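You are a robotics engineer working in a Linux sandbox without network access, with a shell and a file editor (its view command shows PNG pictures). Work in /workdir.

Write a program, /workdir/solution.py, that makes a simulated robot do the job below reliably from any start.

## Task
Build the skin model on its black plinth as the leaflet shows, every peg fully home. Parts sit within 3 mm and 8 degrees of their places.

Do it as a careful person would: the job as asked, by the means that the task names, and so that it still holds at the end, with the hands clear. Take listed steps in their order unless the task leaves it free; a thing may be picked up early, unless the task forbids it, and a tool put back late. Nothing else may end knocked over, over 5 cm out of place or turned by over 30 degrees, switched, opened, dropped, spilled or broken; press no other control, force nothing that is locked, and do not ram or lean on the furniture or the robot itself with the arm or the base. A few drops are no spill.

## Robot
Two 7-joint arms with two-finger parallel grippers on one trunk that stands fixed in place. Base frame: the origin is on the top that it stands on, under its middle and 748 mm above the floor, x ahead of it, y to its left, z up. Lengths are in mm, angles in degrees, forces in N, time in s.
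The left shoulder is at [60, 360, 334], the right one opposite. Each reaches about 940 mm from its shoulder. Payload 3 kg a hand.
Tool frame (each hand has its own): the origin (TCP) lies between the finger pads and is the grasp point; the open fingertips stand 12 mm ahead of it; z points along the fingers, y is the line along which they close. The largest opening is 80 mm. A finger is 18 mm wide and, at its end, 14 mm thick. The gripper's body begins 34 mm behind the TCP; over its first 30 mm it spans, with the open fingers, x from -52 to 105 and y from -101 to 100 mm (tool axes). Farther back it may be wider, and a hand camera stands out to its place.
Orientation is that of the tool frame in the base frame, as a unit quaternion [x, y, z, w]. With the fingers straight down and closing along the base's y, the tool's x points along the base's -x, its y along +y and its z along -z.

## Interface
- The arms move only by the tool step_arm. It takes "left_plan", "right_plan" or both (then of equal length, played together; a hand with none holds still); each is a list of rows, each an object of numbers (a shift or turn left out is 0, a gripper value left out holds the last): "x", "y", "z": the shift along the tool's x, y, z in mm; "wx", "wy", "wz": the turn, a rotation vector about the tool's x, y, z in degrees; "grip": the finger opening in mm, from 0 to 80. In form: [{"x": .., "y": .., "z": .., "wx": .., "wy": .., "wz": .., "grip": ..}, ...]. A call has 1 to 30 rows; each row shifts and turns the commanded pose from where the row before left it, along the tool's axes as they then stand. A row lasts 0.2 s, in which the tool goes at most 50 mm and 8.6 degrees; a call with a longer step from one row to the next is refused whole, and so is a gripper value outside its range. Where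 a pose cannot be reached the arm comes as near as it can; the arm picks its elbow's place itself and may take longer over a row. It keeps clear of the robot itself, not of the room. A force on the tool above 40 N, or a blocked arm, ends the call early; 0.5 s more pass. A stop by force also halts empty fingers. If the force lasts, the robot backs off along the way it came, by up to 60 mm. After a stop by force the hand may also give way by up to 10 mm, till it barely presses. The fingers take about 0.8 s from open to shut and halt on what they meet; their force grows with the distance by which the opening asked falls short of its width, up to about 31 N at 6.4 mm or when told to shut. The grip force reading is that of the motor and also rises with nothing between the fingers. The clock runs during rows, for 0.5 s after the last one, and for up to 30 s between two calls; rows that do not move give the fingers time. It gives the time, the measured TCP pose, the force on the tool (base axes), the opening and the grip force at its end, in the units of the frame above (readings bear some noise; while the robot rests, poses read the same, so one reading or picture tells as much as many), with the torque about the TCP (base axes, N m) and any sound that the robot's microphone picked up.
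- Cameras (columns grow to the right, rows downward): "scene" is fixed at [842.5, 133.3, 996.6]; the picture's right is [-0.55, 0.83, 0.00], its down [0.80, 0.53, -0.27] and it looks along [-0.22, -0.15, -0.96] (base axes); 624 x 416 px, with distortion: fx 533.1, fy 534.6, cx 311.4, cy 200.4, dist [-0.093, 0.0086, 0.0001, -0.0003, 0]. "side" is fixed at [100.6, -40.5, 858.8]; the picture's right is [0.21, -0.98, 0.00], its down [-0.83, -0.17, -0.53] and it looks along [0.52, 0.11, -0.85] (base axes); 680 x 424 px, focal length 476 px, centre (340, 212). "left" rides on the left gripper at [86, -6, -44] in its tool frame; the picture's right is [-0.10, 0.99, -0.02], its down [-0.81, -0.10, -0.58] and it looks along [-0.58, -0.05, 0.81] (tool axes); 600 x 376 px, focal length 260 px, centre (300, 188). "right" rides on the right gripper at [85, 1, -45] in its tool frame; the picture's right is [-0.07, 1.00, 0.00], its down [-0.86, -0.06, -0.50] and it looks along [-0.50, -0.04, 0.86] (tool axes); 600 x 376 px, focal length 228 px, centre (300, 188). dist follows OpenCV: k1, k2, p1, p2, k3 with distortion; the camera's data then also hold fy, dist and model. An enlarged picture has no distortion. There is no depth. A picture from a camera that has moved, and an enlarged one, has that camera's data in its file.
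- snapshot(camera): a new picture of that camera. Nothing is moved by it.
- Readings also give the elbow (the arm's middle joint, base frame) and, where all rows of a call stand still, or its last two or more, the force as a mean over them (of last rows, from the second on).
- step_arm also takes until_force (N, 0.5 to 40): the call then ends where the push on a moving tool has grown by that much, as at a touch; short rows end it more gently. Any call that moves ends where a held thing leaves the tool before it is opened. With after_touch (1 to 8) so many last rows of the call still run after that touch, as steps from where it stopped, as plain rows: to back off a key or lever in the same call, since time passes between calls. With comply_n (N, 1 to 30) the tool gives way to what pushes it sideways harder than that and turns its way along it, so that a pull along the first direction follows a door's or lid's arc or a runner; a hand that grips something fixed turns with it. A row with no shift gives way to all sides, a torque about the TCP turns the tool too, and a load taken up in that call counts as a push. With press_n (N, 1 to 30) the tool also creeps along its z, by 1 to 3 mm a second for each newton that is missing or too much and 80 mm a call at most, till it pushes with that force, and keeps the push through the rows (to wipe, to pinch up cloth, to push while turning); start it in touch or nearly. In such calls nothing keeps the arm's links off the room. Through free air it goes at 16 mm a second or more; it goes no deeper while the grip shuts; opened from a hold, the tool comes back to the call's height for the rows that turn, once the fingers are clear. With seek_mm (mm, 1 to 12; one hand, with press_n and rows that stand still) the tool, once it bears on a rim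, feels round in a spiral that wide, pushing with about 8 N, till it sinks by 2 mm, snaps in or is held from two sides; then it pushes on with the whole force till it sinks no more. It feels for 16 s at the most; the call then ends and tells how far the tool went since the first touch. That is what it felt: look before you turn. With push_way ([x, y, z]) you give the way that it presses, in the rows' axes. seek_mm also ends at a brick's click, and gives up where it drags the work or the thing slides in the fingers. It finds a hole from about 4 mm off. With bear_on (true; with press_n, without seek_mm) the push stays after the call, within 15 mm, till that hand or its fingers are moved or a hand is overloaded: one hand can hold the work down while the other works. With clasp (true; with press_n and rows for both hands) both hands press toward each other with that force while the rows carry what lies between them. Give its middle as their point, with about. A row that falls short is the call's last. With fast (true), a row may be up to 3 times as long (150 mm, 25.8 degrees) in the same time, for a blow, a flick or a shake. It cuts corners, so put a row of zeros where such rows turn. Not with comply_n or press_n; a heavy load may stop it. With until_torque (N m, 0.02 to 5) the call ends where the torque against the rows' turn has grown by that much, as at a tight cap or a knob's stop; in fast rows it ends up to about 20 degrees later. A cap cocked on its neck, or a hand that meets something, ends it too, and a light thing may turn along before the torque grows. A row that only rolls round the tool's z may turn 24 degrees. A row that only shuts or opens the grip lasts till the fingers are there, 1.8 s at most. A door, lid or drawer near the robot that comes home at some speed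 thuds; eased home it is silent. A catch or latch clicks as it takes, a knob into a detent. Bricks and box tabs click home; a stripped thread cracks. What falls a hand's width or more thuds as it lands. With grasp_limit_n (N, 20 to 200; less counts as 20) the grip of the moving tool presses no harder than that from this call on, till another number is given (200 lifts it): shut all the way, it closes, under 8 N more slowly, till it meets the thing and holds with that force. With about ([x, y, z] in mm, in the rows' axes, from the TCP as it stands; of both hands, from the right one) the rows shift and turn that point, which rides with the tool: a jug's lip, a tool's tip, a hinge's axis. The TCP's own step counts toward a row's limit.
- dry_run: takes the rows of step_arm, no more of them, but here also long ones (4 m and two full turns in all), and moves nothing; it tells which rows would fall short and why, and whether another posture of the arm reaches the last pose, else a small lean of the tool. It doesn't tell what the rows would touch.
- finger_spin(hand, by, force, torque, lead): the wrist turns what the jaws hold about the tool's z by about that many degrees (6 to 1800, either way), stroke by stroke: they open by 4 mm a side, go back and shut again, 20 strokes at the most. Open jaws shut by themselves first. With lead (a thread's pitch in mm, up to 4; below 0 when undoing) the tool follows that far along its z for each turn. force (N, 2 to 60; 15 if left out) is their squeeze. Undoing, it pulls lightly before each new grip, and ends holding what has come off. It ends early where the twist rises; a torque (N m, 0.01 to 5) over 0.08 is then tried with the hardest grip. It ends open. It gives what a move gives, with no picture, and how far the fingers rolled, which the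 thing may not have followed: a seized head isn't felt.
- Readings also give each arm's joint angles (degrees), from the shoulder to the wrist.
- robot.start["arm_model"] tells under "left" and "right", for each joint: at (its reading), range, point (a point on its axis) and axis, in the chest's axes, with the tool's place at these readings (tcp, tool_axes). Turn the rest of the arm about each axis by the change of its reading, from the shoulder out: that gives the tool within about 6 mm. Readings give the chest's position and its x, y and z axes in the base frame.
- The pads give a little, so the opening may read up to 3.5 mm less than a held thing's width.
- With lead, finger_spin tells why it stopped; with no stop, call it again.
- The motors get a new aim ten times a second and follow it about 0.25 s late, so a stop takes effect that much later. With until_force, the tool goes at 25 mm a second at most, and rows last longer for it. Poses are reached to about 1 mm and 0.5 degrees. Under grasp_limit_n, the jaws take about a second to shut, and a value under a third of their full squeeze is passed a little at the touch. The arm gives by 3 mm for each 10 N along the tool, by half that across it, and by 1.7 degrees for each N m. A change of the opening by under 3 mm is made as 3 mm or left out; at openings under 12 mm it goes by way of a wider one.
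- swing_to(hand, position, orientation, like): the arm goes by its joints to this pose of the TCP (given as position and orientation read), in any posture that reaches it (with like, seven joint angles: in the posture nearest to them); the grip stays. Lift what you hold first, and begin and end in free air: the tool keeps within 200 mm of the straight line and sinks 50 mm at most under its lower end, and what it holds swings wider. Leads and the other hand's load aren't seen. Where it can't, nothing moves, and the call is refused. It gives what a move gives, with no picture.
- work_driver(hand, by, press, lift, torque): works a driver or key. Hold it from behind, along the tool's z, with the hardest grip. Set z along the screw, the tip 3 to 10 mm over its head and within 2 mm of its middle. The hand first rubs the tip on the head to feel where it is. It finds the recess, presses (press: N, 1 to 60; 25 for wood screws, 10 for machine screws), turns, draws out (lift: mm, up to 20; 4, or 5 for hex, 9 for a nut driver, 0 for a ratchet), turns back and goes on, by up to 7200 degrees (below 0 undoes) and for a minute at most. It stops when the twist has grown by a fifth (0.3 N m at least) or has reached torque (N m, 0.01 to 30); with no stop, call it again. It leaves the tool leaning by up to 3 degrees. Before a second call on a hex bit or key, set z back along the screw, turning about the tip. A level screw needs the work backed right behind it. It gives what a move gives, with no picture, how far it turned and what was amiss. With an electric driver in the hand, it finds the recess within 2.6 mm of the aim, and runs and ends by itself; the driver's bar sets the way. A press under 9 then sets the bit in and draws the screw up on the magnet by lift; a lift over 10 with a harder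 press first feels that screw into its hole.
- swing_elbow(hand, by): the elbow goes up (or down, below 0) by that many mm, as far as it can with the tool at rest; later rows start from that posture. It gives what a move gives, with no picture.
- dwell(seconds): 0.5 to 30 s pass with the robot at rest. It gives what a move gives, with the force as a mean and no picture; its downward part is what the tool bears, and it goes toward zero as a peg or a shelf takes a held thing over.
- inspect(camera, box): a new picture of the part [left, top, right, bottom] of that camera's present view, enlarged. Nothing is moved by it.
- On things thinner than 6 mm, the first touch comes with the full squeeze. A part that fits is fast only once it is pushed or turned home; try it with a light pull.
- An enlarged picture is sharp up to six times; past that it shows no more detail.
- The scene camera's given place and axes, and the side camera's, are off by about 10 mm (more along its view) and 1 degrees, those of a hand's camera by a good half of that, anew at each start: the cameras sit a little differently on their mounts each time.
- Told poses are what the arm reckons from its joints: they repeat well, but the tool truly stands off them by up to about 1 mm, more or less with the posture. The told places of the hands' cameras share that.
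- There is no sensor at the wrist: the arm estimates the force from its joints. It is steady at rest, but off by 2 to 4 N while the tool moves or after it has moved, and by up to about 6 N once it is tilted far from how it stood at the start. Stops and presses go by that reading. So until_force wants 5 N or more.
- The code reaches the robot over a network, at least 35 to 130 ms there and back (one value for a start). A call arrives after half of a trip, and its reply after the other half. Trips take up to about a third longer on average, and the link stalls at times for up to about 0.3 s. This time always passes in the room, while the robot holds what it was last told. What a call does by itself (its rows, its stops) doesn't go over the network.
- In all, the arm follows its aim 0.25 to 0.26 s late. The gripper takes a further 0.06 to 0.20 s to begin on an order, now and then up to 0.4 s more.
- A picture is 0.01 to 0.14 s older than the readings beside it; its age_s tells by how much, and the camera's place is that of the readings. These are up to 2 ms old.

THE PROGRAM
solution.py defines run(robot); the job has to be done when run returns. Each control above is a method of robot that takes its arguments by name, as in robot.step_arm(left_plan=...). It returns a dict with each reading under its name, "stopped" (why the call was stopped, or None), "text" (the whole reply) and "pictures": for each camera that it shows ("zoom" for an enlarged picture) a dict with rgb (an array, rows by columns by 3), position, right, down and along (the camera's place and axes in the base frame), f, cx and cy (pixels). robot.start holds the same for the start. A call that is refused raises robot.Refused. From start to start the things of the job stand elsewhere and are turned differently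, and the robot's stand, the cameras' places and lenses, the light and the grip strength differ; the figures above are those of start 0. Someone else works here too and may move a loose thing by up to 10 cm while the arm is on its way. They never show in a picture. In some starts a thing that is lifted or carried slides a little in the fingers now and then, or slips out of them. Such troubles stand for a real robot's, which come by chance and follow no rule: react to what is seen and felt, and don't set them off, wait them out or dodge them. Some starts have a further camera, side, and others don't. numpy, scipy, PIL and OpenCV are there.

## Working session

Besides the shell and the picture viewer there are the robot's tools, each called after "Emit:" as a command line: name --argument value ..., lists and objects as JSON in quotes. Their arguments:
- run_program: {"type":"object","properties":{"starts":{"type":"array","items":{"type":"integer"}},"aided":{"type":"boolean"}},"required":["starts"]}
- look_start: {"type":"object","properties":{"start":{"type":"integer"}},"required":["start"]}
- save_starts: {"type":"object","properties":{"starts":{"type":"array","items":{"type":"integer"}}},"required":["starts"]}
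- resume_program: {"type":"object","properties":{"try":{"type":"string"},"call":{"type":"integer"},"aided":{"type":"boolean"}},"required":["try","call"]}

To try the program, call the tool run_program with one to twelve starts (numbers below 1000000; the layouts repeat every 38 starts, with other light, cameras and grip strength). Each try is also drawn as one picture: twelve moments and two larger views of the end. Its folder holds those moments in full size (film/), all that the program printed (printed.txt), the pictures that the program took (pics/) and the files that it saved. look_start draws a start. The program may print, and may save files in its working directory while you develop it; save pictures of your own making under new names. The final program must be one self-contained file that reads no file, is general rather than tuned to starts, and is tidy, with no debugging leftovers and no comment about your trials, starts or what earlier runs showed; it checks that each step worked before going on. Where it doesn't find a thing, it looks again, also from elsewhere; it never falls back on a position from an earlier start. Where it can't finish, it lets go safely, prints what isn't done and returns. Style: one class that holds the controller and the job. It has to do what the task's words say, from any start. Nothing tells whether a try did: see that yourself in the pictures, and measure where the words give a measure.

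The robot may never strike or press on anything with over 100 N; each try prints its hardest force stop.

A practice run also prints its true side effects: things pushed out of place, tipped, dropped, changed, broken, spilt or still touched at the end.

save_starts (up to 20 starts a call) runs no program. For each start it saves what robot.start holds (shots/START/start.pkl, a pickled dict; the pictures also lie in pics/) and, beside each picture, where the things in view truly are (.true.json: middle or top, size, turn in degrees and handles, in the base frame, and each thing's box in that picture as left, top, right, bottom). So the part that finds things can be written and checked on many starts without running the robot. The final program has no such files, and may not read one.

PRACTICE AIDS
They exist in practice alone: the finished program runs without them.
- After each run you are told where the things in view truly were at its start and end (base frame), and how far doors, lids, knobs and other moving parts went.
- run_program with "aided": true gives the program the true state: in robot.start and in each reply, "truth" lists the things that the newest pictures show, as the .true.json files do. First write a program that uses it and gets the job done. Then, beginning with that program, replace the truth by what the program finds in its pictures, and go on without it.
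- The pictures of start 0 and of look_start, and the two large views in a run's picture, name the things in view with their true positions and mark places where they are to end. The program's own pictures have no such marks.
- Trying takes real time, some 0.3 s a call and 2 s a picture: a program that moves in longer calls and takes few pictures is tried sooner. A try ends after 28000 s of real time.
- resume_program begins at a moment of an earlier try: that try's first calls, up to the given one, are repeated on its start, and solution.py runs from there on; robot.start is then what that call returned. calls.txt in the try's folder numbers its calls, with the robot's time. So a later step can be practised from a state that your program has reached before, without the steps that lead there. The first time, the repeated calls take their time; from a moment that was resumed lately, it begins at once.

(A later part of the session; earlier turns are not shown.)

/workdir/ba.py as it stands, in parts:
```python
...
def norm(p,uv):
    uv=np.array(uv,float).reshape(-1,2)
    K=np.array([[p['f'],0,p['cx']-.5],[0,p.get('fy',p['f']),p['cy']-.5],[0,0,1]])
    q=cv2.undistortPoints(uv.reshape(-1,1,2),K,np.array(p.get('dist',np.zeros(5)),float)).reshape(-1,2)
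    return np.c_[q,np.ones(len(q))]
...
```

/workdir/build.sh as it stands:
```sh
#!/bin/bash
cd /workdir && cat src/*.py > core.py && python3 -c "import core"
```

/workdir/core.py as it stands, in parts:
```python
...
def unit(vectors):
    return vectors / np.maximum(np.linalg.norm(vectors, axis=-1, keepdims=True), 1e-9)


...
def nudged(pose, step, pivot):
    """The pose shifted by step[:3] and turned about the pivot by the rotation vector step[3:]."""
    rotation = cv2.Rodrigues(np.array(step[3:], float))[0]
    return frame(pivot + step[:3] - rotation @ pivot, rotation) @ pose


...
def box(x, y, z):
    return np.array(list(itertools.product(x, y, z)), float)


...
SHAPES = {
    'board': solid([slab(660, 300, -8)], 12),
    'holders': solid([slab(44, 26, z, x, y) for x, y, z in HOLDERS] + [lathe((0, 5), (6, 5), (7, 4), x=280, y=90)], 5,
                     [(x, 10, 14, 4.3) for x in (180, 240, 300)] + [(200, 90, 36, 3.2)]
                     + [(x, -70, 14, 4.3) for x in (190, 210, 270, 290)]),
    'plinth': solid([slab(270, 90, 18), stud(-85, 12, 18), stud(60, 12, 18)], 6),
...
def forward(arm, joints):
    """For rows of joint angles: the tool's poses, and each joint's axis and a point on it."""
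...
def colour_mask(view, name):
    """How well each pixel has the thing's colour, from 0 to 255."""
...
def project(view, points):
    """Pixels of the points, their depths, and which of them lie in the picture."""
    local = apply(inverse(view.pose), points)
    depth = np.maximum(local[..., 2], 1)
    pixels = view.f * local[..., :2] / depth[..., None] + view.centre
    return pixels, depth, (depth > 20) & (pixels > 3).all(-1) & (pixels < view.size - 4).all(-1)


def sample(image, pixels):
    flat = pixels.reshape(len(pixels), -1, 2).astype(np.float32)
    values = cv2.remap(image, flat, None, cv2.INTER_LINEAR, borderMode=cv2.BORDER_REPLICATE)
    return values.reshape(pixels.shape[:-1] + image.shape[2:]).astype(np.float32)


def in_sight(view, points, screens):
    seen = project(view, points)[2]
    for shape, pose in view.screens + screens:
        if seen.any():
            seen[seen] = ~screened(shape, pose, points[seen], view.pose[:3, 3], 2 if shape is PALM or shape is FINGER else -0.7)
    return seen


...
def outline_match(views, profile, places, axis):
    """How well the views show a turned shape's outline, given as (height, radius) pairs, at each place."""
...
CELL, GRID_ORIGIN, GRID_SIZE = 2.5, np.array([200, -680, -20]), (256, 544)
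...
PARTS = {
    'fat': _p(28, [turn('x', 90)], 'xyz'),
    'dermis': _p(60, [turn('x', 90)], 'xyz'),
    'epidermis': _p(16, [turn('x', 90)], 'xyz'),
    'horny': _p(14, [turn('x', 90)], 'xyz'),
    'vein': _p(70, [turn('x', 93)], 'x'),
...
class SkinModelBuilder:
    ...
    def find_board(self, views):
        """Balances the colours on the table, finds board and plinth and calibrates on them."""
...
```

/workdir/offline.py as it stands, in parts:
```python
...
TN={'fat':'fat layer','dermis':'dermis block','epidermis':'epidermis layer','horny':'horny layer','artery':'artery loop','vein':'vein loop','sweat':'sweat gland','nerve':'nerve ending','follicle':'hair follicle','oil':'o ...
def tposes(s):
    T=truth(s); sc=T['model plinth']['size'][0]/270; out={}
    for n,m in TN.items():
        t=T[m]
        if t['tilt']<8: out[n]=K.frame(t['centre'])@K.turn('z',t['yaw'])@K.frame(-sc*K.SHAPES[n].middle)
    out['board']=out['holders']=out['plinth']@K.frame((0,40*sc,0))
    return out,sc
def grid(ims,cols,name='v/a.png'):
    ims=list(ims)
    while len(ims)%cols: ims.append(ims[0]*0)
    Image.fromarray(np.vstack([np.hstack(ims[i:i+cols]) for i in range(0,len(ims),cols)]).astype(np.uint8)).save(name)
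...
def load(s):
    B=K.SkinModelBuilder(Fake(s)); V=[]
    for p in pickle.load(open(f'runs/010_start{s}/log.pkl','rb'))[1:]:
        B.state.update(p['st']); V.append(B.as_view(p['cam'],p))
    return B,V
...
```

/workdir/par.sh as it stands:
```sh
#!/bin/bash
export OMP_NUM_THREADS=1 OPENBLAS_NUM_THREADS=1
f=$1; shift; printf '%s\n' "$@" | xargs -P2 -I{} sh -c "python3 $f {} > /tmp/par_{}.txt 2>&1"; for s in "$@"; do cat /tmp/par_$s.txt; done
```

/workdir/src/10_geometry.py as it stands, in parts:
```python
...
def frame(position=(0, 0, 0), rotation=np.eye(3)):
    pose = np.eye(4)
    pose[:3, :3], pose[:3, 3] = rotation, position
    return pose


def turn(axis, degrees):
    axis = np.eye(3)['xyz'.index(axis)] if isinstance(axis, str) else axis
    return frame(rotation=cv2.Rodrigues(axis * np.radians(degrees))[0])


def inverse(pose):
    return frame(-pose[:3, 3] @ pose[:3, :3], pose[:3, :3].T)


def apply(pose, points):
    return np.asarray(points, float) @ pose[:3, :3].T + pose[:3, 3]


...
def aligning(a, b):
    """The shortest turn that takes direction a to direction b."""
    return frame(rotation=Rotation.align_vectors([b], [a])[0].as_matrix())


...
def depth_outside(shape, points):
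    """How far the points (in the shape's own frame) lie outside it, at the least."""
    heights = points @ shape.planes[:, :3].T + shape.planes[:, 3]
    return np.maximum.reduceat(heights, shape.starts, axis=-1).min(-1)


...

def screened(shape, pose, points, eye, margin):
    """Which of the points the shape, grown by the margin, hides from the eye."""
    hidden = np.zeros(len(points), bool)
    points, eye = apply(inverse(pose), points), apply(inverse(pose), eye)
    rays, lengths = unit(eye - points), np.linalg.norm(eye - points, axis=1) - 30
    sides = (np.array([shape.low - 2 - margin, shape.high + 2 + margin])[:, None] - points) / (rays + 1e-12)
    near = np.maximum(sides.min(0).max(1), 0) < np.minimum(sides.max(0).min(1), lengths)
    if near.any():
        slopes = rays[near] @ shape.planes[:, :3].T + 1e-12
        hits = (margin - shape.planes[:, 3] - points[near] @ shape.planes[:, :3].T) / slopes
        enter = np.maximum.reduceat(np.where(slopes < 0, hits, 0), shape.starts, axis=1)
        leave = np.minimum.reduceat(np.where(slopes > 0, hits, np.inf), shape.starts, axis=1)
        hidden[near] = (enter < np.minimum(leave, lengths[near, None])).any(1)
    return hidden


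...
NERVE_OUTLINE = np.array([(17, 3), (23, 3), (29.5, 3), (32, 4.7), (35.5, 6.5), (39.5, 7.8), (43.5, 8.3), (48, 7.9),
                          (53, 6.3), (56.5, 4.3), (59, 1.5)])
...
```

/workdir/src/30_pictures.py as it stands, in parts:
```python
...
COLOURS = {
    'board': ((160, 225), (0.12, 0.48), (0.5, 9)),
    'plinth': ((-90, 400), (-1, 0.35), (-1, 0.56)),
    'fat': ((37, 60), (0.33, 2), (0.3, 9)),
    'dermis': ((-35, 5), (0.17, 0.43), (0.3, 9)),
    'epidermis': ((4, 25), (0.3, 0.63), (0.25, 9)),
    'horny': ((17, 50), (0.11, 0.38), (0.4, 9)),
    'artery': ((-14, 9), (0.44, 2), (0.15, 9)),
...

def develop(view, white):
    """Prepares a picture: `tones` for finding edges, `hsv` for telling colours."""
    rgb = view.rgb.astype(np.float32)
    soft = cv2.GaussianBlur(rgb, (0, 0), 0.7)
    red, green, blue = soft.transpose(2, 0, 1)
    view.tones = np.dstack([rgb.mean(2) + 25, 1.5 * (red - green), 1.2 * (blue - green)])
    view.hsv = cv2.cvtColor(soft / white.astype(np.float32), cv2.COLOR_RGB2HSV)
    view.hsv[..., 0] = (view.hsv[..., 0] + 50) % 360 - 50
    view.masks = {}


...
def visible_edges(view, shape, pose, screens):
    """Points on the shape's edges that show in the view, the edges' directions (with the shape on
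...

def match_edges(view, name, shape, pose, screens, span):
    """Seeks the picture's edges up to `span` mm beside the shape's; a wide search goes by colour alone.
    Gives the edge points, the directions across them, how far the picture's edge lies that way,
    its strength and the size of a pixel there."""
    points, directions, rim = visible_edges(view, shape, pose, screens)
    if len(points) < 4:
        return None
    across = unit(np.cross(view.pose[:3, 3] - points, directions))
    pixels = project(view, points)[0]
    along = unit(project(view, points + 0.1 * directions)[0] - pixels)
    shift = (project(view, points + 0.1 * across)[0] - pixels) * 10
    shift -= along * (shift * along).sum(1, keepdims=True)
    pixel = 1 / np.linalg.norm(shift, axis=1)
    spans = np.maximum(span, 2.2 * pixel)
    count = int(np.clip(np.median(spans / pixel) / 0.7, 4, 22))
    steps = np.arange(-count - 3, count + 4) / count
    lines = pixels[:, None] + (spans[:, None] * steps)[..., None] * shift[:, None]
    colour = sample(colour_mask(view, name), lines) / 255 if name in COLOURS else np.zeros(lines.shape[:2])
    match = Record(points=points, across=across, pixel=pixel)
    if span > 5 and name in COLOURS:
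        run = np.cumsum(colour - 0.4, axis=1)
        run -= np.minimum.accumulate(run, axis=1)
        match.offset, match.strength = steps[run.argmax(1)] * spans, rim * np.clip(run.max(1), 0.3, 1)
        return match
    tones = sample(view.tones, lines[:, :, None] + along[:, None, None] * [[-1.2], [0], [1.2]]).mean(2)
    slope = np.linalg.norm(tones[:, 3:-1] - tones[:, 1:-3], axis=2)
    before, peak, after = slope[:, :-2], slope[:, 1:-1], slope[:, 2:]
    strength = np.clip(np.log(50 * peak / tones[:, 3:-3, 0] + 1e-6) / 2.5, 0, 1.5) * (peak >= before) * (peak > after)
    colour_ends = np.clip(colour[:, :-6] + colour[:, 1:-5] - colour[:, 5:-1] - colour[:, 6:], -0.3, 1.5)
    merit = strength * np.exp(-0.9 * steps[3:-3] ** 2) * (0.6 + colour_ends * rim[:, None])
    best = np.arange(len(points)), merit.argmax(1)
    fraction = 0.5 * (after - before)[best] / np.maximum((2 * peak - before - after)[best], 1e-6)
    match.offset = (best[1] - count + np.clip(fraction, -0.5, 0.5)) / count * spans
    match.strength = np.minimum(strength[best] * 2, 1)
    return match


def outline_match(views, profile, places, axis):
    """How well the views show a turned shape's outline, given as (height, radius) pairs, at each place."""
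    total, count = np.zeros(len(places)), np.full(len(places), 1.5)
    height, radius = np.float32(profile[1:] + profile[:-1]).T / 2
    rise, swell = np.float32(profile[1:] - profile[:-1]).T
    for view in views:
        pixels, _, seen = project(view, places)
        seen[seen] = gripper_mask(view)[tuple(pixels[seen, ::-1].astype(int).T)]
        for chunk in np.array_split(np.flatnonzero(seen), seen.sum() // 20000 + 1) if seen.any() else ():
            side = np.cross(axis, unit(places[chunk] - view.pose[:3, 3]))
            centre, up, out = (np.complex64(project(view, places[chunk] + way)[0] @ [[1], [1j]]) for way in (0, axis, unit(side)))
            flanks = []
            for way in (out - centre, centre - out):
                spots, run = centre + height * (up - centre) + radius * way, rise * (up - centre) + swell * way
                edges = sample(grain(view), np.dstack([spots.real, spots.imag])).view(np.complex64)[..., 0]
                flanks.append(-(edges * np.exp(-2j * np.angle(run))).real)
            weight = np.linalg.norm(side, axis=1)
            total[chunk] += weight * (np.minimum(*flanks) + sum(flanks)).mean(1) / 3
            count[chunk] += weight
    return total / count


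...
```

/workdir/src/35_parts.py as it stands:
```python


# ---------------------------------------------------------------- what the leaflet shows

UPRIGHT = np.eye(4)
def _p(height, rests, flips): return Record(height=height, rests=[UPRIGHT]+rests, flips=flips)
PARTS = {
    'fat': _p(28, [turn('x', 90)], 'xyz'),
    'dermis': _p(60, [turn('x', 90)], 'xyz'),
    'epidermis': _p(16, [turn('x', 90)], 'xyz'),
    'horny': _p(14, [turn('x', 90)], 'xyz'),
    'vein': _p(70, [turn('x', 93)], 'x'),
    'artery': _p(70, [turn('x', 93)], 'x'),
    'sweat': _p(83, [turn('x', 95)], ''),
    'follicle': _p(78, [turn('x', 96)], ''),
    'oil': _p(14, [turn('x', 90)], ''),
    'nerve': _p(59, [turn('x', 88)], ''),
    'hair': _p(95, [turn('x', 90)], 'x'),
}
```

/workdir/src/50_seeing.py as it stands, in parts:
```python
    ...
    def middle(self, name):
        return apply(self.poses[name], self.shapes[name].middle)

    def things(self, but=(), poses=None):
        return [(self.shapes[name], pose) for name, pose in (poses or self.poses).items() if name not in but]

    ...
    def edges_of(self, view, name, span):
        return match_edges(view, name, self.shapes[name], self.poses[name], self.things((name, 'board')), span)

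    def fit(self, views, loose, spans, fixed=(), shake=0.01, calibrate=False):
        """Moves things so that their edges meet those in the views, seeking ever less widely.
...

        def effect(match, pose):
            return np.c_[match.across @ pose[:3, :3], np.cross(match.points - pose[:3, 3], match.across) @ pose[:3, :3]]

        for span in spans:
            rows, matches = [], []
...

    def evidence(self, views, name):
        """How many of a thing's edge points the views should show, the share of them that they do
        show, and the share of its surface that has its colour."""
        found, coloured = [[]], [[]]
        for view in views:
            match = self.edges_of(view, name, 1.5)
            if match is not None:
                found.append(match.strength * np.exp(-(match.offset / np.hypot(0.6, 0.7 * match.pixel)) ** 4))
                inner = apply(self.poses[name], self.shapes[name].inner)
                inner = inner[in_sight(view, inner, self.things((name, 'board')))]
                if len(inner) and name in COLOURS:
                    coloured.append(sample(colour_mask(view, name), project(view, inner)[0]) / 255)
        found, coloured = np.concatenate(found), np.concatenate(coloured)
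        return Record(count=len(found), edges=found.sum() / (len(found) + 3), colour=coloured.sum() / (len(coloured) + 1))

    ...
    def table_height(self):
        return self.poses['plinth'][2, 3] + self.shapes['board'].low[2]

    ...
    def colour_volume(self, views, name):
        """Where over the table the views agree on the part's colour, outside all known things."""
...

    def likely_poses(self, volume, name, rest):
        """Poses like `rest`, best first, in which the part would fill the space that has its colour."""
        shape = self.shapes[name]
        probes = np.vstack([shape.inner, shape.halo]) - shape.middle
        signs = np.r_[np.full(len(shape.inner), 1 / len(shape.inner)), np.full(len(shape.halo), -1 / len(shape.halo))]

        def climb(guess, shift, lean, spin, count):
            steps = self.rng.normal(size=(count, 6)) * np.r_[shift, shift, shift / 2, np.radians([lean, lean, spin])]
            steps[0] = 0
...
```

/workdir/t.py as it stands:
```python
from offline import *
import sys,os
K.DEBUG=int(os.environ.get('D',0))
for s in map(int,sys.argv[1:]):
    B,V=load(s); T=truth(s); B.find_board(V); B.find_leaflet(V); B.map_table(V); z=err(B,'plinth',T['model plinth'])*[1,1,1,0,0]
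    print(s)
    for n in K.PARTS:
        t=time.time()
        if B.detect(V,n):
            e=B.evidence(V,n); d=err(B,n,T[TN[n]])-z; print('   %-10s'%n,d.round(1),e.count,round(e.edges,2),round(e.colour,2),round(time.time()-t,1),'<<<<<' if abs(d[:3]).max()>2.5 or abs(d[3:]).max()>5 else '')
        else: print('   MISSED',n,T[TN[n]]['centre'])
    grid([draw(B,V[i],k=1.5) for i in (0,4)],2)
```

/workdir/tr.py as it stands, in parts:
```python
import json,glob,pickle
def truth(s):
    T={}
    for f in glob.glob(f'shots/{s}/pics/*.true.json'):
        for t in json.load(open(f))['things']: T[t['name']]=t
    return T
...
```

```bash
cd /workdir && python3 - <<'E'
p='src/50_seeing.py'; s=open(p).read()
a=s.index('    def likely_poses')
s=s[:a]+'''    def guess_by_colour(self, volume, shape, rest):
        """Merits, middles and rotations near `rest` with which the shape would fill the coloured space."""
        probes = np.vstack([shape.inner, shape.halo]) - shape.middle
        signs = np.r_[np.full(len(shape.inner), 1 / len(shape.inner)), np.full(len(shape.halo), -1 / len(shape.halo))]

        def climb(guess, shift, lean, spin):
            steps = self.rng.normal(size=(70, 6)) * np.r_[shift, shift, shift / 2, np.radians([lean, lean, spin])]
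            steps[0] = 0
            places, rotations = guess[1] + steps[:, :3], Rotation.from_rotvec(steps[:, 3:]).as_matrix() @ guess[2]
            points = probes @ np.swapaxes(rotations, 1, 2) + places[:, None]
            fill = ndimage.map_coordinates(volume, ((points - GRID_ORIGIN) / CELL).T[::-1], order=1).T @ signs
            return fill.max(), places[fill.argmax()], rotations[fill.argmax()]

        *sides, height = np.ptp(apply(rest, shape.corners), axis=0) / CELL
        mass = ndimage.uniform_filter(volume ** 2, (int(height), *[int(max(sides) / 2) + 2] * 2), mode='constant')
        heap = ndimage.gaussian_filter(mass.max(0), max(sides) / 5)
        peaks = np.argwhere((heap == ndimage.maximum_filter(heap, 9)) & (heap > max(0.02 * heap.max(), 1e-4)))
        for y, x in sorted(peaks, key=lambda cell: -heap[tuple(cell)])[:10]:
            level = np.average(np.arange(len(volume)), weights=mass[:, y, x] ** 2 + 1e-12)
            place = np.array([x, y, level]) * CELL + GRID_ORIGIN
            starts = [climb((0, place, (turn('z', yaw) @ rest)[:3, :3]), max(sides) / 6 + 2, 3, 8) for yaw in range(0, 360, 20)]
            for guess in sorted(starts, key=lambda g: -g[0])[:3]:
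                for size in (6, 5, 4, 3, 2, 1.5, 1):
                    guess = climb(guess, size, *[min(size * 70 / shape.radius, 10)] * 2)
                yield guess

    def guess_by_outline(self, views, volume, rest):
        """The same for the nerve ending, whose colour hardly differs from the table's."""
        bulb = NERVE_OUTLINE[NERVE_OUTLINE[:, 1].argmax(), 0] * self.scale
        places = np.argwhere(volume > 0.5)[:, ::-1] * CELL + GRID_ORIGIN
        lying = rest[2, 2] < 0.5
        places = places[abs(places[:, 2] - self.table_height() - (17 if lying else 50)) < 19]
        for yaw in range(0, 360, 15 if lying else 360):
            rotation = (turn('z', yaw) @ rest)[:3, :3]
            some = places[self.rng.random(len(places)) < (0.4 if lying else 1)]
            merits = outline_match(views, NERVE_OUTLINE * self.scale - (bulb, 0), some, rotation[:, 2])
            for i in np.argsort(-merits)[:20 if lying else 300]:
                yield merits[i], some[i] + rotation @ (self.shapes['nerve'].middle - (0, 0, bulb)), rotation

    def likely_poses(self, views, name):
        """Distinct poses that a part may have: a few for each way that it can rest."""
        shape, volume = self.shapes[name], self.colour_volume(views, name)
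        for rest in PARTS[name].rests:
            guesses = self.guess_by_outline(views, volume, rest) if name == 'nerve' else self.guess_by_colour(volume, shape, rest)
            guesses, poses = sorted(guesses, key=lambda guess: -guess[0]), []
            for merit, place, rotation in guesses:
                pose = frame(place, rotation) @ frame(-shape.middle)
                apart = (depth_outside(shape, apply(inverse(other) @ pose, shape.corners)).max() for other in poses)
                if merit > 0.4 * guesses[0][0] and len(poses) < 8 and min(apart, default=99) > 3 + shape.radius / 8:
                    poses.append(pose)
            yield poses

    def credibility(self, views, name):
        """How well the views bear out a part's pose, from 0 to 1."""
        seen = self.evidence(views, name)
        return seen.edges * min(1, seen.colour + 0.3) * min(1, seen.count / 80)

    def could_rest(self, name):
        """Whether a part's pose lets it lie on something, without sinking in."""
        shape, pose = self.shapes[name], self.poses[name]
        others = self.things((name, 'leaflet'))
        lowest = apply(pose, shape.corners)[:, 2].min() - self.table_height()
        buried = sum(depth_outside(other, apply(inverse(place) @ pose, shape.inner)) < -1.5 for other, place in others)
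        return -4 < lowest and min(lowest, clearance([(shape, pose)], others)) < 4 and np.mean(buried > 0) < 0.45

    def turn_right_way(self, views, name):
        """Of the poses that give a part nearly the same outline, takes the one whose details show."""
        centre, found = frame((0, 0, PARTS[name].height * self.scale / 2)), self.poses[name]
        up = np.eye(3)[abs(found[2, :3]).argmax()] * np.sign(found[2, :3])
        starts = [found] + [found @ centre @ aligning(up, found[2, :3]) @ inverse(centre)] * int(up @ found[2, :3] < 0.997)
        options = []
        for start, flip in itertools.product(starts, [np.eye(4)] + [turn(axis, 180) for axis in PARTS[name].flips]):
            self.poses[name] = start @ centre @ flip @ inverse(centre)
            self.fit(views, {name: (3, 3)}, (3, 2, 1.5, 1))
            seen = self.evidence(views, name)
            options.append((self.could_rest(name), (seen.edges - 0.45) * seen.count, self.poses[name]))
        self.poses[name] = max(options, key=lambda option: option[:2])[2]

    def detect(self, views, name):
        """Seeks a part anywhere in the views; tells whether it was found."""
        widest = 3 if name == 'nerve' else max(6, self.shapes[name].radius / 7)
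        best = (0.35, None)
        for poses in self.likely_poses(views, name):
            for self.poses[name] in poses:
                self.fit(views, {name: (15, 10)}, (widest, widest, min(widest, 6), 4, 3, 2, 1))
                merit = self.credibility(views, name) * self.could_rest(name)
                if DEBUG: print('      ', name, self.middle(name).round(), self.poses[name][2,2].round(2), self.evidence(views,name), merit)
                if merit > best[0]:
                    best = merit, self.poses[name]
            if best[0] > 0.62:
                break
        self.poses.pop(name, None)
        if best[1] is not None:
            self.poses[name] = best[1]
            self.turn_right_way(views, name)
        return name in self.poses
DEBUG=0
'''
open(p,'w').write(s)
p='src/10_geometry.py'; s=open(p).read()
s=s.replace('''def screened(''','''def clearance(these, those, enough=30):
    """The least distance between two lists of (shape, pose); it is not followed beyond `enough`."""
    least = enough
    for pair in itertools.product(these, those):
        (a, pose_a), (b, pose_b) = pair
        if np.linalg.norm(apply(pose_a, a.middle) - apply(pose_b, b.middle)) < a.radius + b.radius + least:
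            for (shape, pose), (other, place) in pair, pair[::-1]:
                points = apply(inverse(pose) @ place, other.skin)
                points = points[(abs(points - shape.middle) < shape.high - shape.middle + max(least, 0)).all(1)]
                if len(points):
                    least = min(least, depth_outside(shape, points).min())
    return least


def screened(''')
open(p,'w').write(s)
E
./build.sh; sed -i "s/e=B.evidence(V,n); d=\(.*\)-z; print('   %-10s'%n.*/e=B.evidence(V,n); d=\1-z; print(' %s %.2f\/%.2f %.0fs'%(n,e.edges,e.colour,time.time()-t),*([d.round(1),'<<<<<'] if abs(d[:3]).max()>2.5 or abs(d[3:]).max()>4 else []),end=';')/; s/    print(s)/    print('\\\\n',s,end='')/" t.py; time ./par.sh t.py 3 4 6 7 10 11 12 16
```

```text
 3 fat 0.85/0.87 2s; dermis 0.89/0.95 2s; epidermis 0.45/0.94 3s [  2.6  -0.8  -4.3  -0.3 124.9] <<<<<; horny 0.79/0.88 3s; vein 0.62/0.72 3s; artery 0.60/0.62 5s; sweat 0.76/0.92 2s; follicle 0.69/0.96 1s; oil 0.76/0.92 1s; nerve 0.71/0.96 4s; hair 0.61/0.88 4s [-123.7  386.8  -48.2    0.    96. ] <<<<<;
 4 fat 0.82/0.83 2s; dermis 0.92/0.98 2s; epidermis 0.84/0.76 2s; horny 0.78/0.93 2s; vein 0.70/0.99 2s; artery 0.69/0.93 2s; sweat 0.83/0.94 2s; follicle 0.76/0.99 1s; oil 0.89/0.80 2s; nerve 0.73/0.96 4s; hair 0.88/0.89 3s;
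 6 fat 0.67/0.76 3s;   MISSED dermis [505.0, -97.0, 35.0]
 epidermis 0.84/0.94 3s; horny 0.75/0.92 3s; vein 0.49/0.91 4s [-306.   217.5    6.    31.8  -19.9] <<<<<; artery 0.62/0.79 4s; sweat 0.78/0.94 1s; follicle 0.69/0.96 1s; oil 0.82/0.94 1s; nerve 0.71/0.99 4s; hair 0.90/0.97 2s;
 7 fat 0.60/0.75 3s [   0.8   -3.5   -6.7 -179.8  173.7] <<<<<; dermis 0.90/0.90 2s; epidermis 0.86/0.93 2s; horny 0.76/0.92 2s; vein 0.68/0.96 5s; artery 0.71/0.90 3s; sweat 0.81/0.93 2s; follicle 0.73/0.98 1s; oil 0.81/0.90 1s; nerve 0.77/0.98 4s; hair 0.64/0.90 3s [ 0.2  0.1 15.   0.   0.7] <<<<<;
 10 fat 0.74/0.81 3s; dermis 0.89/0.96 2s; epidermis 0.89/0.97 2s; horny 0.76/0.92 2s; vein 0.68/0.89 2s; artery 0.67/0.80 2s; sweat 0.82/0.89 2s; follicle 0.72/0.95 2s; oil 0.81/0.88 2s; nerve 0.73/0.99 4s; hair 0.91/0.95 3s;
 11 fat 0.57/0.71 3s; dermis 0.74/0.69 3s; epidermis 0.80/0.69 2s; horny 0.58/0.81 4s [ 0.9 15.6 -1.8 -0.1  1.2] <<<<<; vein 0.67/0.85 3s; artery 0.58/0.67 6s; sweat 0.78/0.91 2s; follicle 0.78/0.97 3s; oil 0.81/0.80 2s; nerve 0.72/0.95 4s; hair 0.89/0.96 3s;
 12 fat 0.70/0.82 2s; dermis 0.91/0.91 3s; epidermis 0.82/0.88 2s; horny 0.81/0.94 3s; vein 0.61/0.65 6s; artery 0.60/0.61 7s; sweat 0.79/0.94 1s; follicle 0.73/0.95 1s; oil 0.80/0.88 1s; nerve 0.68/0.99 4s; hair 0.63/0.98 3s [ -97.7 -738.2  -40.5    0.    76.4] <<<<<;
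 16 fat 0.73/0.74 2s; dermis 0.90/0.95 2s; epidermis 0.87/0.92 2s; horny 0.80/0.90 2s; vein 0.69/0.84 2s; artery 0.68/0.79 2s; sweat 0.85/0.98 2s; follicle 0.77/0.94 1s; oil 0.84/0.87 1s; nerve 0.76/0.98 4s; hair 0.87/0.98 3s;
real	2m10.336s
user	4m13.561s
sys	0m3.599s
```

```bash
cd /workdir && cat > t3.py <<'E'
from offline import *
import sys
ims=[]
for a in sys.argv[1:]:
    s,n=a.split(':'); s=int(s)
    B,V=load(s); T=truth(s); B.find_board(V); w=200 if K.SHAPES[n].radius>60 else 100
    c=np.array(T[TN[n]]['centre']); row=[];row2=[]
    for v in sorted(V,key=lambda v:np.linalg.norm(K.project(v,c)[0]-[300,130])):
        q,d,ok=K.project(v,c[None])
        if K.in_sight(v,c[None],[])[0] and len(row)<4:
            cut=lambda im: cv2.resize(cv2.getRectSubPix(im,(w,w),tuple(map(float,q[0]))),(200,200),interpolation=cv2.INTER_NEAREST)
            row.append(cut(v.rgb)); row2.append(cut(np.dstack([K.colour_mask(v,n)]*3))); print(K.sample(v.hsv,q)[0],end=' ')
    print(); row+= [row[0]*0]*(4-len(row)); row2+=[row[0]*0]*(4-len(row2)); ims+=row+row2
grid(ims,8)
E
python3 t3.py 3:epidermis 6:dermis 6:vein 7:fat 11:horny 11:fat
```

```text
[9.69 0.43 0.98] [12.2   0.42  0.88] [9.52 0.43 0.93] [9.61 0.41 0.99] 
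[6.13 0.29 1.27] [7.07 0.31 1.17] [7.02 0.32 1.13] [5.57 0.27 1.23] 
[224.9    0.53   0.9 ] [223.18   0.59   0.87] [225.82   0.41   0.78] [226.02   0.49   0.71] 
[44.8   0.7   1.46] [45.08  0.68  1.29] [43.73  0.63  1.33] [46.22  0.73  1.44] 
[23.04  0.26  1.12] [22.43  0.24  1.24] [22.57  0.27  0.89] [21.21  0.24  1.45] 
[45.1   0.66  1.13] [38.23  0.47  1.14] [44.58  0.68  1.09] [41.32  0.33  1.24] 
```

View /workdir/v/a.png

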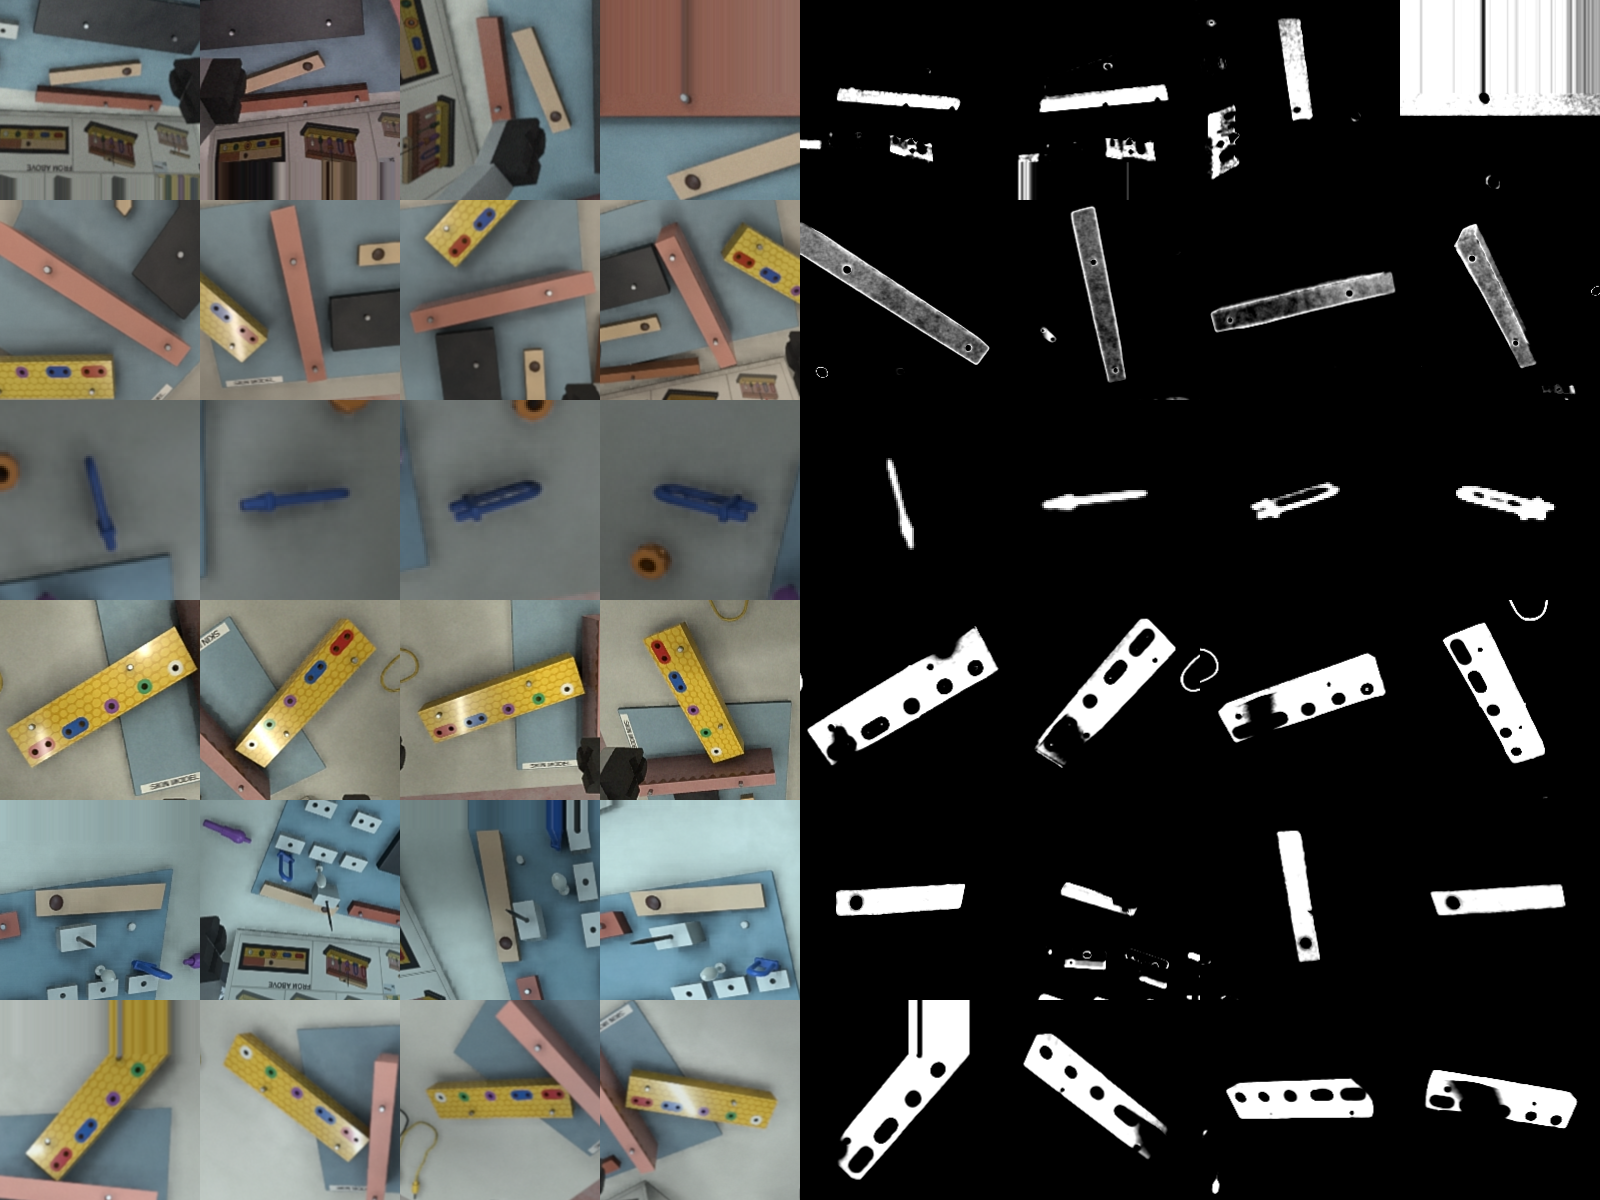

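```bash
cd /workdir && python3 - <<'E'
p='src/30_pictures.py'; s=open(p).read()
a=s.index('def match_edges'); b=s.index('def outline_match')
s=s[:a]+'''def match_edges(view, name, shape, pose, screens, span):
    """Seeks the picture's edges up to `span` mm beside the shape's.  Gives the edge points, the
    directions across them, the size of a pixel there, how far that way the likeliest edge lies and its
    strength, and as a `profile` in steps of `stride` how likely an edge is at each distance."""
    points, directions, rim = visible_edges(view, shape, pose, screens)
    if len(points) < 4:
        return None
    across = unit(np.cross(view.pose[:3, 3] - points, directions))
    pixels = project(view, points)[0]
    along = unit(project(view, points + 0.1 * directions)[0] - pixels)
    shift = (project(view, points + 0.1 * across)[0] - pixels) * 10
    shift -= along * (shift * along).sum(1, keepdims=True)
    pixel = 1 / np.linalg.norm(shift, axis=1)
    count = int(np.clip(np.median(span / pixel) / 0.7, 4, PROFILE))
    stride, steps = np.maximum(span, 2.2 * pixel) / count, np.arange(-count - 3, count + 4)
    lines = pixels[:, None] + (stride[:, None] * steps)[..., None] * shift[:, None]
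    tones = sample(view.tones, lines[:, :, None] + along[:, None, None] * [[-1.2], [0], [1.2]]).mean(2)
    slope = np.linalg.norm(tones[:, 3:-1] - tones[:, 1:-3], axis=2)
    before, peak, after = slope[:, :-2], slope[:, 1:-1], slope[:, 2:]
    strength = np.clip(np.log(50 * peak / tones[:, 3:-3, 0] + 1e-6) / 2.5, 0, 1.5) * (peak >= before) * (peak > after)
    colour = sample(colour_mask(view, name), lines) / 255 if name in COLOURS else np.zeros(lines.shape[:2])
    colour_ends = np.clip(colour[:, :-6] + colour[:, 1:-5] - colour[:, 5:-1] - colour[:, 6:], -0.3, 1.5)
    merit = strength * (0.6 + colour_ends * rim[:, None])
    best = np.arange(len(points)), (merit * np.exp(-0.9 * (steps[3:-3] / count) ** 2)).argmax(1)
    fraction = np.clip(0.5 * (after - before)[best] / np.maximum((2 * peak - before - after)[best], 1e-6), -0.5, 0.5)
    return Record(points=points, across=across, pixel=pixel, offset=(best[1] - count + fraction) * stride,
                  strength=np.minimum(strength[best] * 2, 1), stride=stride,
                  profile=np.pad(np.sqrt(merit), ((0, 0), (PROFILE - count + 1,) * 2)))


'''+s[b:]
s=s.replace('''

def develop(''','''PROFILE = 22        # the most steps that are taken to either side of an edge


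def develop(''')
s=s.replace("'dermis': ((-35, 5), (0.17, 0.43), (0.3, 9))","'dermis': ((-38, 13), (0.15, 0.45), (0.25, 9))")
s=s.replace("'epidermis': ((4, 25), (0.3, 0.63), (0.25, 9))","'epidermis': ((0, 29), (0.28, 0.66), (0.15, 9))")
s=s.replace("'horny': ((17, 50), (0.11, 0.38), (0.4, 9))","'horny': ((13, 54), (0.11, 0.4), (0.3, 9))")
open(p,'w').write(s)
p='src/50_seeing.py'; s=open(p).read()
s=s.replace('''    def evidence(self''','''    def snap(self, views, name, spread, axes, span):
        """Moves a part to wherever within `span` mm its edges meet the most of those in the views.
        `spread` is its uncertainty along and about the given axes."""
        matches = [match for match in (self.edges_of(view, name, span) for view in views) if match]
        if not matches:
            return
        spread = np.array(spread) * np.repeat([1, np.pi / 180], 3)
        effects = np.vstack([effect(match, axes) * spread / match.stride[:, None] for match in matches])
        some = self.rng.permutation(len(effects))[:900]
        effects, profiles = effects[some], np.vstack([match.profile for match in matches])[some]
        stride, results = np.median(np.concatenate([match.stride for match in matches])), []
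        for start in range(4):
            step = self.rng.normal(size=6) * 0.5 * bool(start)
            for blur in (span / 5, span / 10, 0.6):
                table = ndimage.gaussian_filter1d(profiles, max(blur / stride, 0.8), axis=1, mode='constant')
                for way in np.vstack([np.eye(6), unit(self.rng.normal(size=(8, 6)) ** 3), np.eye(6)]):
                    steps = step + np.outer(np.r_[0, self.rng.normal(size=12) / 6, self.rng.uniform(-2, 2, 24)], way)
                    columns = np.clip(steps @ effects.T + PROFILE + 1.5, 0, 2 * PROFILE + 2).astype(int)
                    merits = table[np.arange(len(table)), columns].sum(1) * (1 - 0.004 * (steps ** 2).sum(1))
                    step = steps[merits.argmax()]
            results.append((merits.max(), step))
        step = max(results, key=lambda result: result[0])[1] * spread
        self.poses[name] = axes @ nudged(np.eye(4), step, np.zeros(3)) @ inverse(axes) @ self.poses[name]

    def evidence(self''')
s=s.replace('''        def effect(match, pose):
            return np.c_[match.across @ pose[:3, :3], np.cross(match.points - pose[:3, 3], match.across) @ pose[:3, :3]]

''','')
a=s.index('    def turn_right_way')
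s=s[:a]+'''    def pin_down(self, views, name):
        """Fits a part whose pose is known only roughly."""
        shape = self.shapes[name]
        size = shape.high - shape.low
        spread = np.r_[2 + size / 14, np.minimum(700 / np.sqrt(size @ size - size ** 2), 14)]
        for span in (spread[:3].max() + 3, 6):
            self.snap(views, name, spread, self.poses[name] @ frame(shape.middle), span)
        self.fit(views, {name: (3, 5)}, (2, 1.5, 1))

    def turn_right_way(self, views, name):
        """Of the poses that give a part nearly the same outline, takes the one whose details show."""
        centre, found = frame((0, 0, PARTS[name].height * self.scale / 2)), self.poses[name]
        up = np.eye(3)[abs(found[2, :3]).argmax()] * np.sign(found[2, :3])
        options = []
        for change in [None] + [aligning(up, found[2, :3]) @ flip for flip in PARTS[name].flips]:
            if change is not None:
                self.poses[name] = found @ centre @ change @ inverse(centre)
                self.pin_down(views, name)
            seen = self.evidence(views, name)
            options.append((self.could_rest(name), (seen.edges - 0.45) * seen.count, self.poses[name]))
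        self.poses[name] = max(options, key=lambda option: option[:2])[2]

    def detect(self, views, name):
        """Seeks a part anywhere in the views; tells whether it was found."""
        best = (0.35, None)
        for guesses in self.likely_poses(views, name):
            fitted = []
            for guess in guesses:
                self.poses[name] = guess
                self.pin_down(views, name)
                fitted.append((self.credibility(views, name), self.poses[name]))
            for merit, pose in sorted(fitted, key=lambda option: -option[0])[:3]:
                if merit > max(0.25, best[0] - 0.2):
                    self.poses[name] = pose
                    self.turn_right_way(views, name)
                    option = self.credibility(views, name) * self.could_rest(name), self.poses[name]
                    if DEBUG: print('      ', name, merit.round(2), self.middle(name).round(), self.poses[name][2,2].round(2), self.evidence(views,name), option[0])
                    best = max(best, option, key=lambda option: option[0])
            if best[0] > 0.7:
                break
        self.poses.pop(name, None)
        if best[1] is not None:
            self.poses[name] = best[1]
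        return name in self.poses
DEBUG=0
'''
open(p,'w').write(s)
p='src/30_pictures.py'; s=open(p).read()
s=s.replace('''def outline_match(''','''def effect(match, axes):
    """How far each matched edge moves across itself for a shift along, or a turn about, the axes."""
    return np.c_[match.across @ axes[:3, :3], np.cross(match.points - axes[:3, 3], match.across) @ axes[:3, :3]]


def outline_match(''')
open(p,'w').write(s)
open('src/35_parts.py','w').write('''

# ---------------------------------------------------------------- what the leaflet shows

UPRIGHT = np.eye(4)


def layer(host, seat, height, width, holds):
    return Record(host=host, seat=seat, height=height, round=False, twins=[UPRIGHT],
                  holds=[(0, x, z, width) for x, z in holds], rests=[UPRIGHT, turn('x', 90)],
                  flips=[UPRIGHT] + [turn(axis, 180) for axis in 'xyz'])


def vessel(x):
    return Record(host='fat', seat=(x, -14, 16), height=70, round=False, twins=[UPRIGHT, turn('z', 180)],
                  holds=[(0, 0, 63, 7), (90, 0, 52, 27)], rests=[UPRIGHT, turn('x', 93), turn('y', 93)],
                  flips=[UPRIGHT, turn('x', 180)])


def turned(host, seat, height, holds, flips=()):
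    return Record(host=host, seat=seat, height=height, round=True, twins=[turn('z', a) for a in range(0, 360, 15)],
                  holds=[(0, 0, z, width) for z, width in holds], rests=[UPRIGHT, turn('x', 92)],
                  flips=[UPRIGHT, *flips])


PARTS = {
    'fat': layer('plinth', (0, 0, 18), 28, 58, [(0, 20)]),
    'dermis': layer('fat', (0, 15, 28), 60, 28, [(0, 56)]),
    'epidermis': layer('dermis', (0, 0, 60), 16, 28, [(0, 15)]),
    'horny': layer('epidermis', (-40, 0, 16), 14, 28, [(0, 15)]),
    'vein': vessel(-45),
    'artery': vessel(-95),
    'sweat': turned('fat', (55, -14, 16), 83, [(72, 6)]),
    'follicle': turned('fat', (8, -14, 16), 78, [(68, 12)], [turn('x', 180)]),
    'oil': turned('follicle', (0, 0, 48), 14, [(14, 25)]),
    'nerve': turned('fat', (98, -14, 16), 59, [(46, 17)]),
    'hair': turned('follicle', (0, 0, 50), 95, [(70, 5)], [turn('x', 180)]),
}
''')
E
./build.sh; time ./par.sh t.py 3 6 7 11 12 4
```

```text
 3 fat 0.85/0.87 2s; dermis 0.89/0.98 4s; epidermis 0.78/0.92 2s; horny 0.79/0.91 2s; vein 0.62/0.72 7s; artery 0.61/0.63 8s; sweat 0.76/0.93 2s; follicle 0.69/0.96 3s; oil 0.76/0.93 1s; nerve 0.71/0.96 5s; hair 0.53/0.87 6s [-0.9  0.8 21.1  0.   1.4] <<<<<;
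 6 fat 0.67/0.76 4s; dermis 0.86/0.95 3s; epidermis 0.84/0.96 2s; horny 0.75/0.94 3s; vein 0.67/0.84 6s [ 0.  -1.3  0.7 -4.4  1.2] <<<<<; artery 0.62/0.81 5s; sweat 0.78/0.94 3s; follicle 0.69/0.96 3s; oil 0.82/0.94 2s; nerve 0.70/0.99 4s; hair 0.90/0.96 3s;
 7 fat 0.78/0.72 3s; dermis 0.91/0.95 3s; epidermis 0.86/0.96 2s; horny 0.76/0.93 2s; vein 0.68/0.96 8s; artery 0.71/0.90 3s; sweat 0.81/0.93 2s; follicle 0.74/0.98 2s; oil 0.81/0.89 2s; nerve 0.77/0.98 5s; hair 0.69/0.99 5s [ -76.5 -799.4  -49.3    0.    86. ] <<<<<;
 11 fat 0.58/0.71 4s; dermis 0.73/0.94 3s; epidermis 0.82/0.90 3s; horny 0.81/0.89 3s; vein 0.67/0.85 7s; artery 0.58/0.67 9s; sweat 0.78/0.91 2s; follicle 0.78/0.97 3s; oil 0.81/0.80 2s; nerve 0.72/0.95 4s; hair 0.89/0.96 3s;
 12 fat 0.70/0.82 4s; dermis 0.91/0.92 4s; epidermis 0.83/0.97 3s; horny 0.81/0.95 3s; vein 0.63/0.66 9s; artery 0.60/0.61 9s; sweat 0.79/0.94 2s; follicle 0.73/0.95 2s; oil 0.80/0.89 2s; nerve 0.69/0.99 16s; hair 0.62/0.99 5s [ -98.  -738.8  -41.3    0.    75.1] <<<<<;
 4 fat 0.82/0.83 3s; dermis 0.92/0.99 3s; epidermis 0.84/0.96 3s; horny 0.77/0.96 3s; vein 0.70/0.99 7s; artery 0.69/0.93 7s; sweat 0.83/0.95 2s; follicle 0.76/0.98 2s; oil 0.89/0.80 3s; nerve 0.73/0.96 4s; hair 0.88/0.90 3s;
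real	2m20.367s
user	4m29.106s
sys	0m2.500s
```

```bash
cd /workdir && python3 - <<'E'
p='src/50_seeing.py'; s=open(p).read()
s=s.replace('''        seen = self.evidence(views, name)
        return seen.edges * min(1, seen.colour + 0.3) * min(1, seen.count / 80)
''','''        seen = self.evidence(views, name)
        return seen.edges * min(1, seen.colour + 0.35) * min(1, seen.count / 80)

    def trails_on(self, views, name):
        """How clearly a part's colour goes on past its ends, as that of a lead would, from 0 to 1."""
        across = np.arange(-6, 7, 1.5)
        points = apply(self.poses[name], box(across, across, (-12, self.shapes[name].high[2] + 12)))
        seen = [in_sight(view, points, self.things()) for view in views]
        coloured = [sample(colour_mask(view, name), project(view, points)[0]) / 255 for view in views]
        return (np.multiply(seen, coloured).sum(0) / (np.sum(seen, axis=0) + 0.5)).max() ** 2
''')
s=s.replace('''                    option = self.credibility(views, name) * self.could_rest(name), self.poses[name]
''','''                    merit = self.credibility(views, name) * (1 - 0.5 * self.trails_on(views, name))
                    option = merit * self.could_rest(name), self.poses[name]
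''')
s=s.replace("best = (0.35, None)","best = (0.4, None)")
open(p,'w').write(s)
p='src/35_parts.py'; s=open(p).read()
s=s.replace("[(70, 5)], [turn('x', 180)])","[(70, 5)],\n                   [frame((0, 0, z)) @ turn('x', a) for z in range(-30, 31, 10) for a in (0, 180)])")
open(p,'w').write(s)
from offline import *
for s in range(20):
    tp,sc=tposes(s)
    if 'hair' in tp: print(s,(K.inverse(tp['board'])@tp['hair'])[:3,3].round(1)/sc,end=' ')
E
./build.sh; time ./par.sh t.py 3 7 12 10
```

```text
0 [200.29  89.23   1.37] 1 [199.07  91.07   0.83] 2 [199.37  91.26   1.19] 3 [200.77  87.6    1.02] 4 [208.42 107.17  -0.21] 5 [199.07  91.07   0.83] 6 [199.61  90.04   0.21] 7 [198.92  91.64   0.31] 8 [199.33  91.43   0.31] 9 [199.07  90.66   1.87] 10 [199.8   89.96   1.19] 11 [201.8   89.5    0.97] 12 [199.95  88.92   0.94] 13 [214.87 112.12   0.52] 14 [188.04 112.82  -0.21] 15 [199.63  90.22   1.3 ] 16 [225.13  91.64  -0.4 ] 17 [213.05 107.08   0.1 ] 18 [170.96  79.61  -0.32] 19 [199.38  91.18   0.83] 
 3 fat 0.85/0.87 3s; dermis 0.89/0.98 4s; epidermis 0.78/0.92 3s; horny 0.79/0.91 5s; vein 0.62/0.72 8s; artery 0.61/0.63 8s; sweat 0.77/0.93 2s; follicle 0.69/0.96 3s; oil 0.77/0.93 1s; nerve 0.71/0.96 20s; hair 0.80/0.99 6s [ -0.6   0.4  -9.    0.  179.7] <<<<<;
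 7 fat 0.79/0.72 5s; dermis 0.91/0.95 3s; epidermis 0.86/0.96 3s; horny 0.76/0.93 5s; vein 0.68/0.96 8s; artery 0.71/0.89 4s; sweat 0.81/0.93 2s; follicle 0.74/0.98 2s; oil 0.82/0.89 3s; nerve 0.77/0.98 5s; hair 0.90/0.91 6s;
 12 fat 0.70/0.82 5s; dermis 0.91/0.92 4s; epidermis 0.82/0.97 3s; horny 0.81/0.95 8s; vein 0.62/0.65 11s; artery 0.60/0.61 10s; sweat 0.79/0.94 2s; follicle 0.73/0.95 3s; oil 0.81/0.88 4s; nerve 0.69/0.99 19s; hair 0.86/0.79 8s;
 10 fat 0.74/0.81 7s; dermis 0.89/0.97 5s; epidermis 0.89/0.97 4s; horny 0.76/0.93 8s; vein 0.69/0.90 5s; artery 0.67/0.80 7s; sweat 0.82/0.88 2s; follicle 0.72/0.95 3s; oil 0.82/0.88 2s; nerve 0.73/0.99 21s; hair 0.92/0.95 5s;
real	2m17.253s
user	4m22.896s
sys	0m1.890s
```

```bash
cd /workdir
python3 - <<'E'
from offline import *
B,V=load(3)
a=B.arms['left']; q=B.state['left_joint angles']; T,ax,pt=K.forward(a,q); print(q,T[0,:3,3]); print(pt[0].round(),ax[0].round(2),a.low,a.high)
L=pickle.load(open('runs/005_start16/log.pkl','rb')); print([(l['cam'],l['box'] and np.round(l['box']),l['rgb'].shape,l['f'],l['cx'],l['cy']) for l in L[:4]]); print(L[1].keys(), L[0]['along'],L[1]['along'])
print(B.robot.start['pictures'].keys(), [B.robot.start['pictures'][h]['rgb'].shape for h in K.HANDS])
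print([list(pickle.load(open(f'shots/{n}/start.pkl','rb'))['pictures']) for n in range(20)])
print([[pickle.load(open(f'shots/{n}/start.pkl','rb'))[h+'_position'] for h in K.HANDS] for n in range(8)])
E
```

```text
[-27.2, -28.8, -0.6, 147.7, -0.4, 61.0, -27.5] [400.08 539.2  330.54]
[[ 60. 360. 334.]
 [ 60. 360. 334.]
 [-75. 290. 611.]
 [-11. 324. 651.]
 [322. 498. 537.]
 [322. 498. 537.]
 [400. 539. 431.]] [[ 0.    0.   -1.  ]
 [-0.46  0.89  0.  ]
 [ 0.43  0.22 -0.88]
 [-0.46  0.89 -0.01]
 [-0.78 -0.4   0.48]
 [-0.46  0.89  0.  ]
 [-0.   -0.    1.  ]] [-164.  -99. -164.    6. -164.  -33. -209.] [164.  99. 164. 174. 164. 179. 119.]
[('scene', None, (416, 624, 3), 507.2, 310.2, 207.7), ('left', array([192., 120., 407., 255.]), (376, 600, 3), 709.2, 302.8, 190.8), ('left', array([249., 156., 349., 218.]), (376, 600, 3), 1509.6, 311.9, 197.0), ('left', array([226., 140., 374., 233.]), (376, 600, 3), 1018.5, 302.0, 198.1)]
dict_keys(['position', 'right', 'down', 'along', 'f', 'cx', 'cy', 'age_s', 'rgb', 'cam', 'tag', 'box', 'st', 'truth']) [-0.23 -0.18 -0.96] [-0.06 -0.93 -0.37]
dict_keys(['scene', 'right', 'left', 'side']) [(376, 600, 3), (376, 600, 3)]
[['scene', 'right', 'left', 'side'], ['scene', 'right', 'left', 'side'], ['scene', 'right', 'left', 'side'], ['scene', 'right', 'left', 'side'], ['scene', 'right', 'left', 'side'], ['scene', 'right', 'left', 'side'], ['scene', 'right', 'left', 'side'], ['scene', 'right', 'left', 'side'], ['scene', 'right', 'left', 'side'], ['scene', 'right', 'left', 'side'], ['scene', 'right', 'left', 'side'], ['scene', 'right', 'left', 'side'], ['scene', 'right', 'left', 'side'], ['scene', 'right', 'left', 'side'], ['scene', 'right', 'left', 'side'], ['scene', 'right', 'left', 'side'], ['scene', 'right', 'left', 'side'], ['scene', 'right',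 'left', 'side'], ['scene', 'right', 'left', 'side'], ['scene', 'right', 'left', 'side']]
[[[550.3, 378.6, 318.0], [643.9, -80.6, 307.3]], [[448.4, 397.0, 328.1], [671.7, -94.4, 262.0]], [[507.1, 384.2, 248.6], [673.8, -150.6, 255.8]], [[496.9, 321.4, 339.9], [531.4, -114.3, 252.1]], [[550.6, 319.4, 338.8], [502.0, -146.9, 256.1]], [[546.0, 390.4, 292.0], [533.6, -67.3, 265.4]], [[485.3, 464.1, 277.3], [678.4, -53.2, 343.3]], [[506.6, 292.4, 337.7], [512.1, -190.1, 342.1]]]
```

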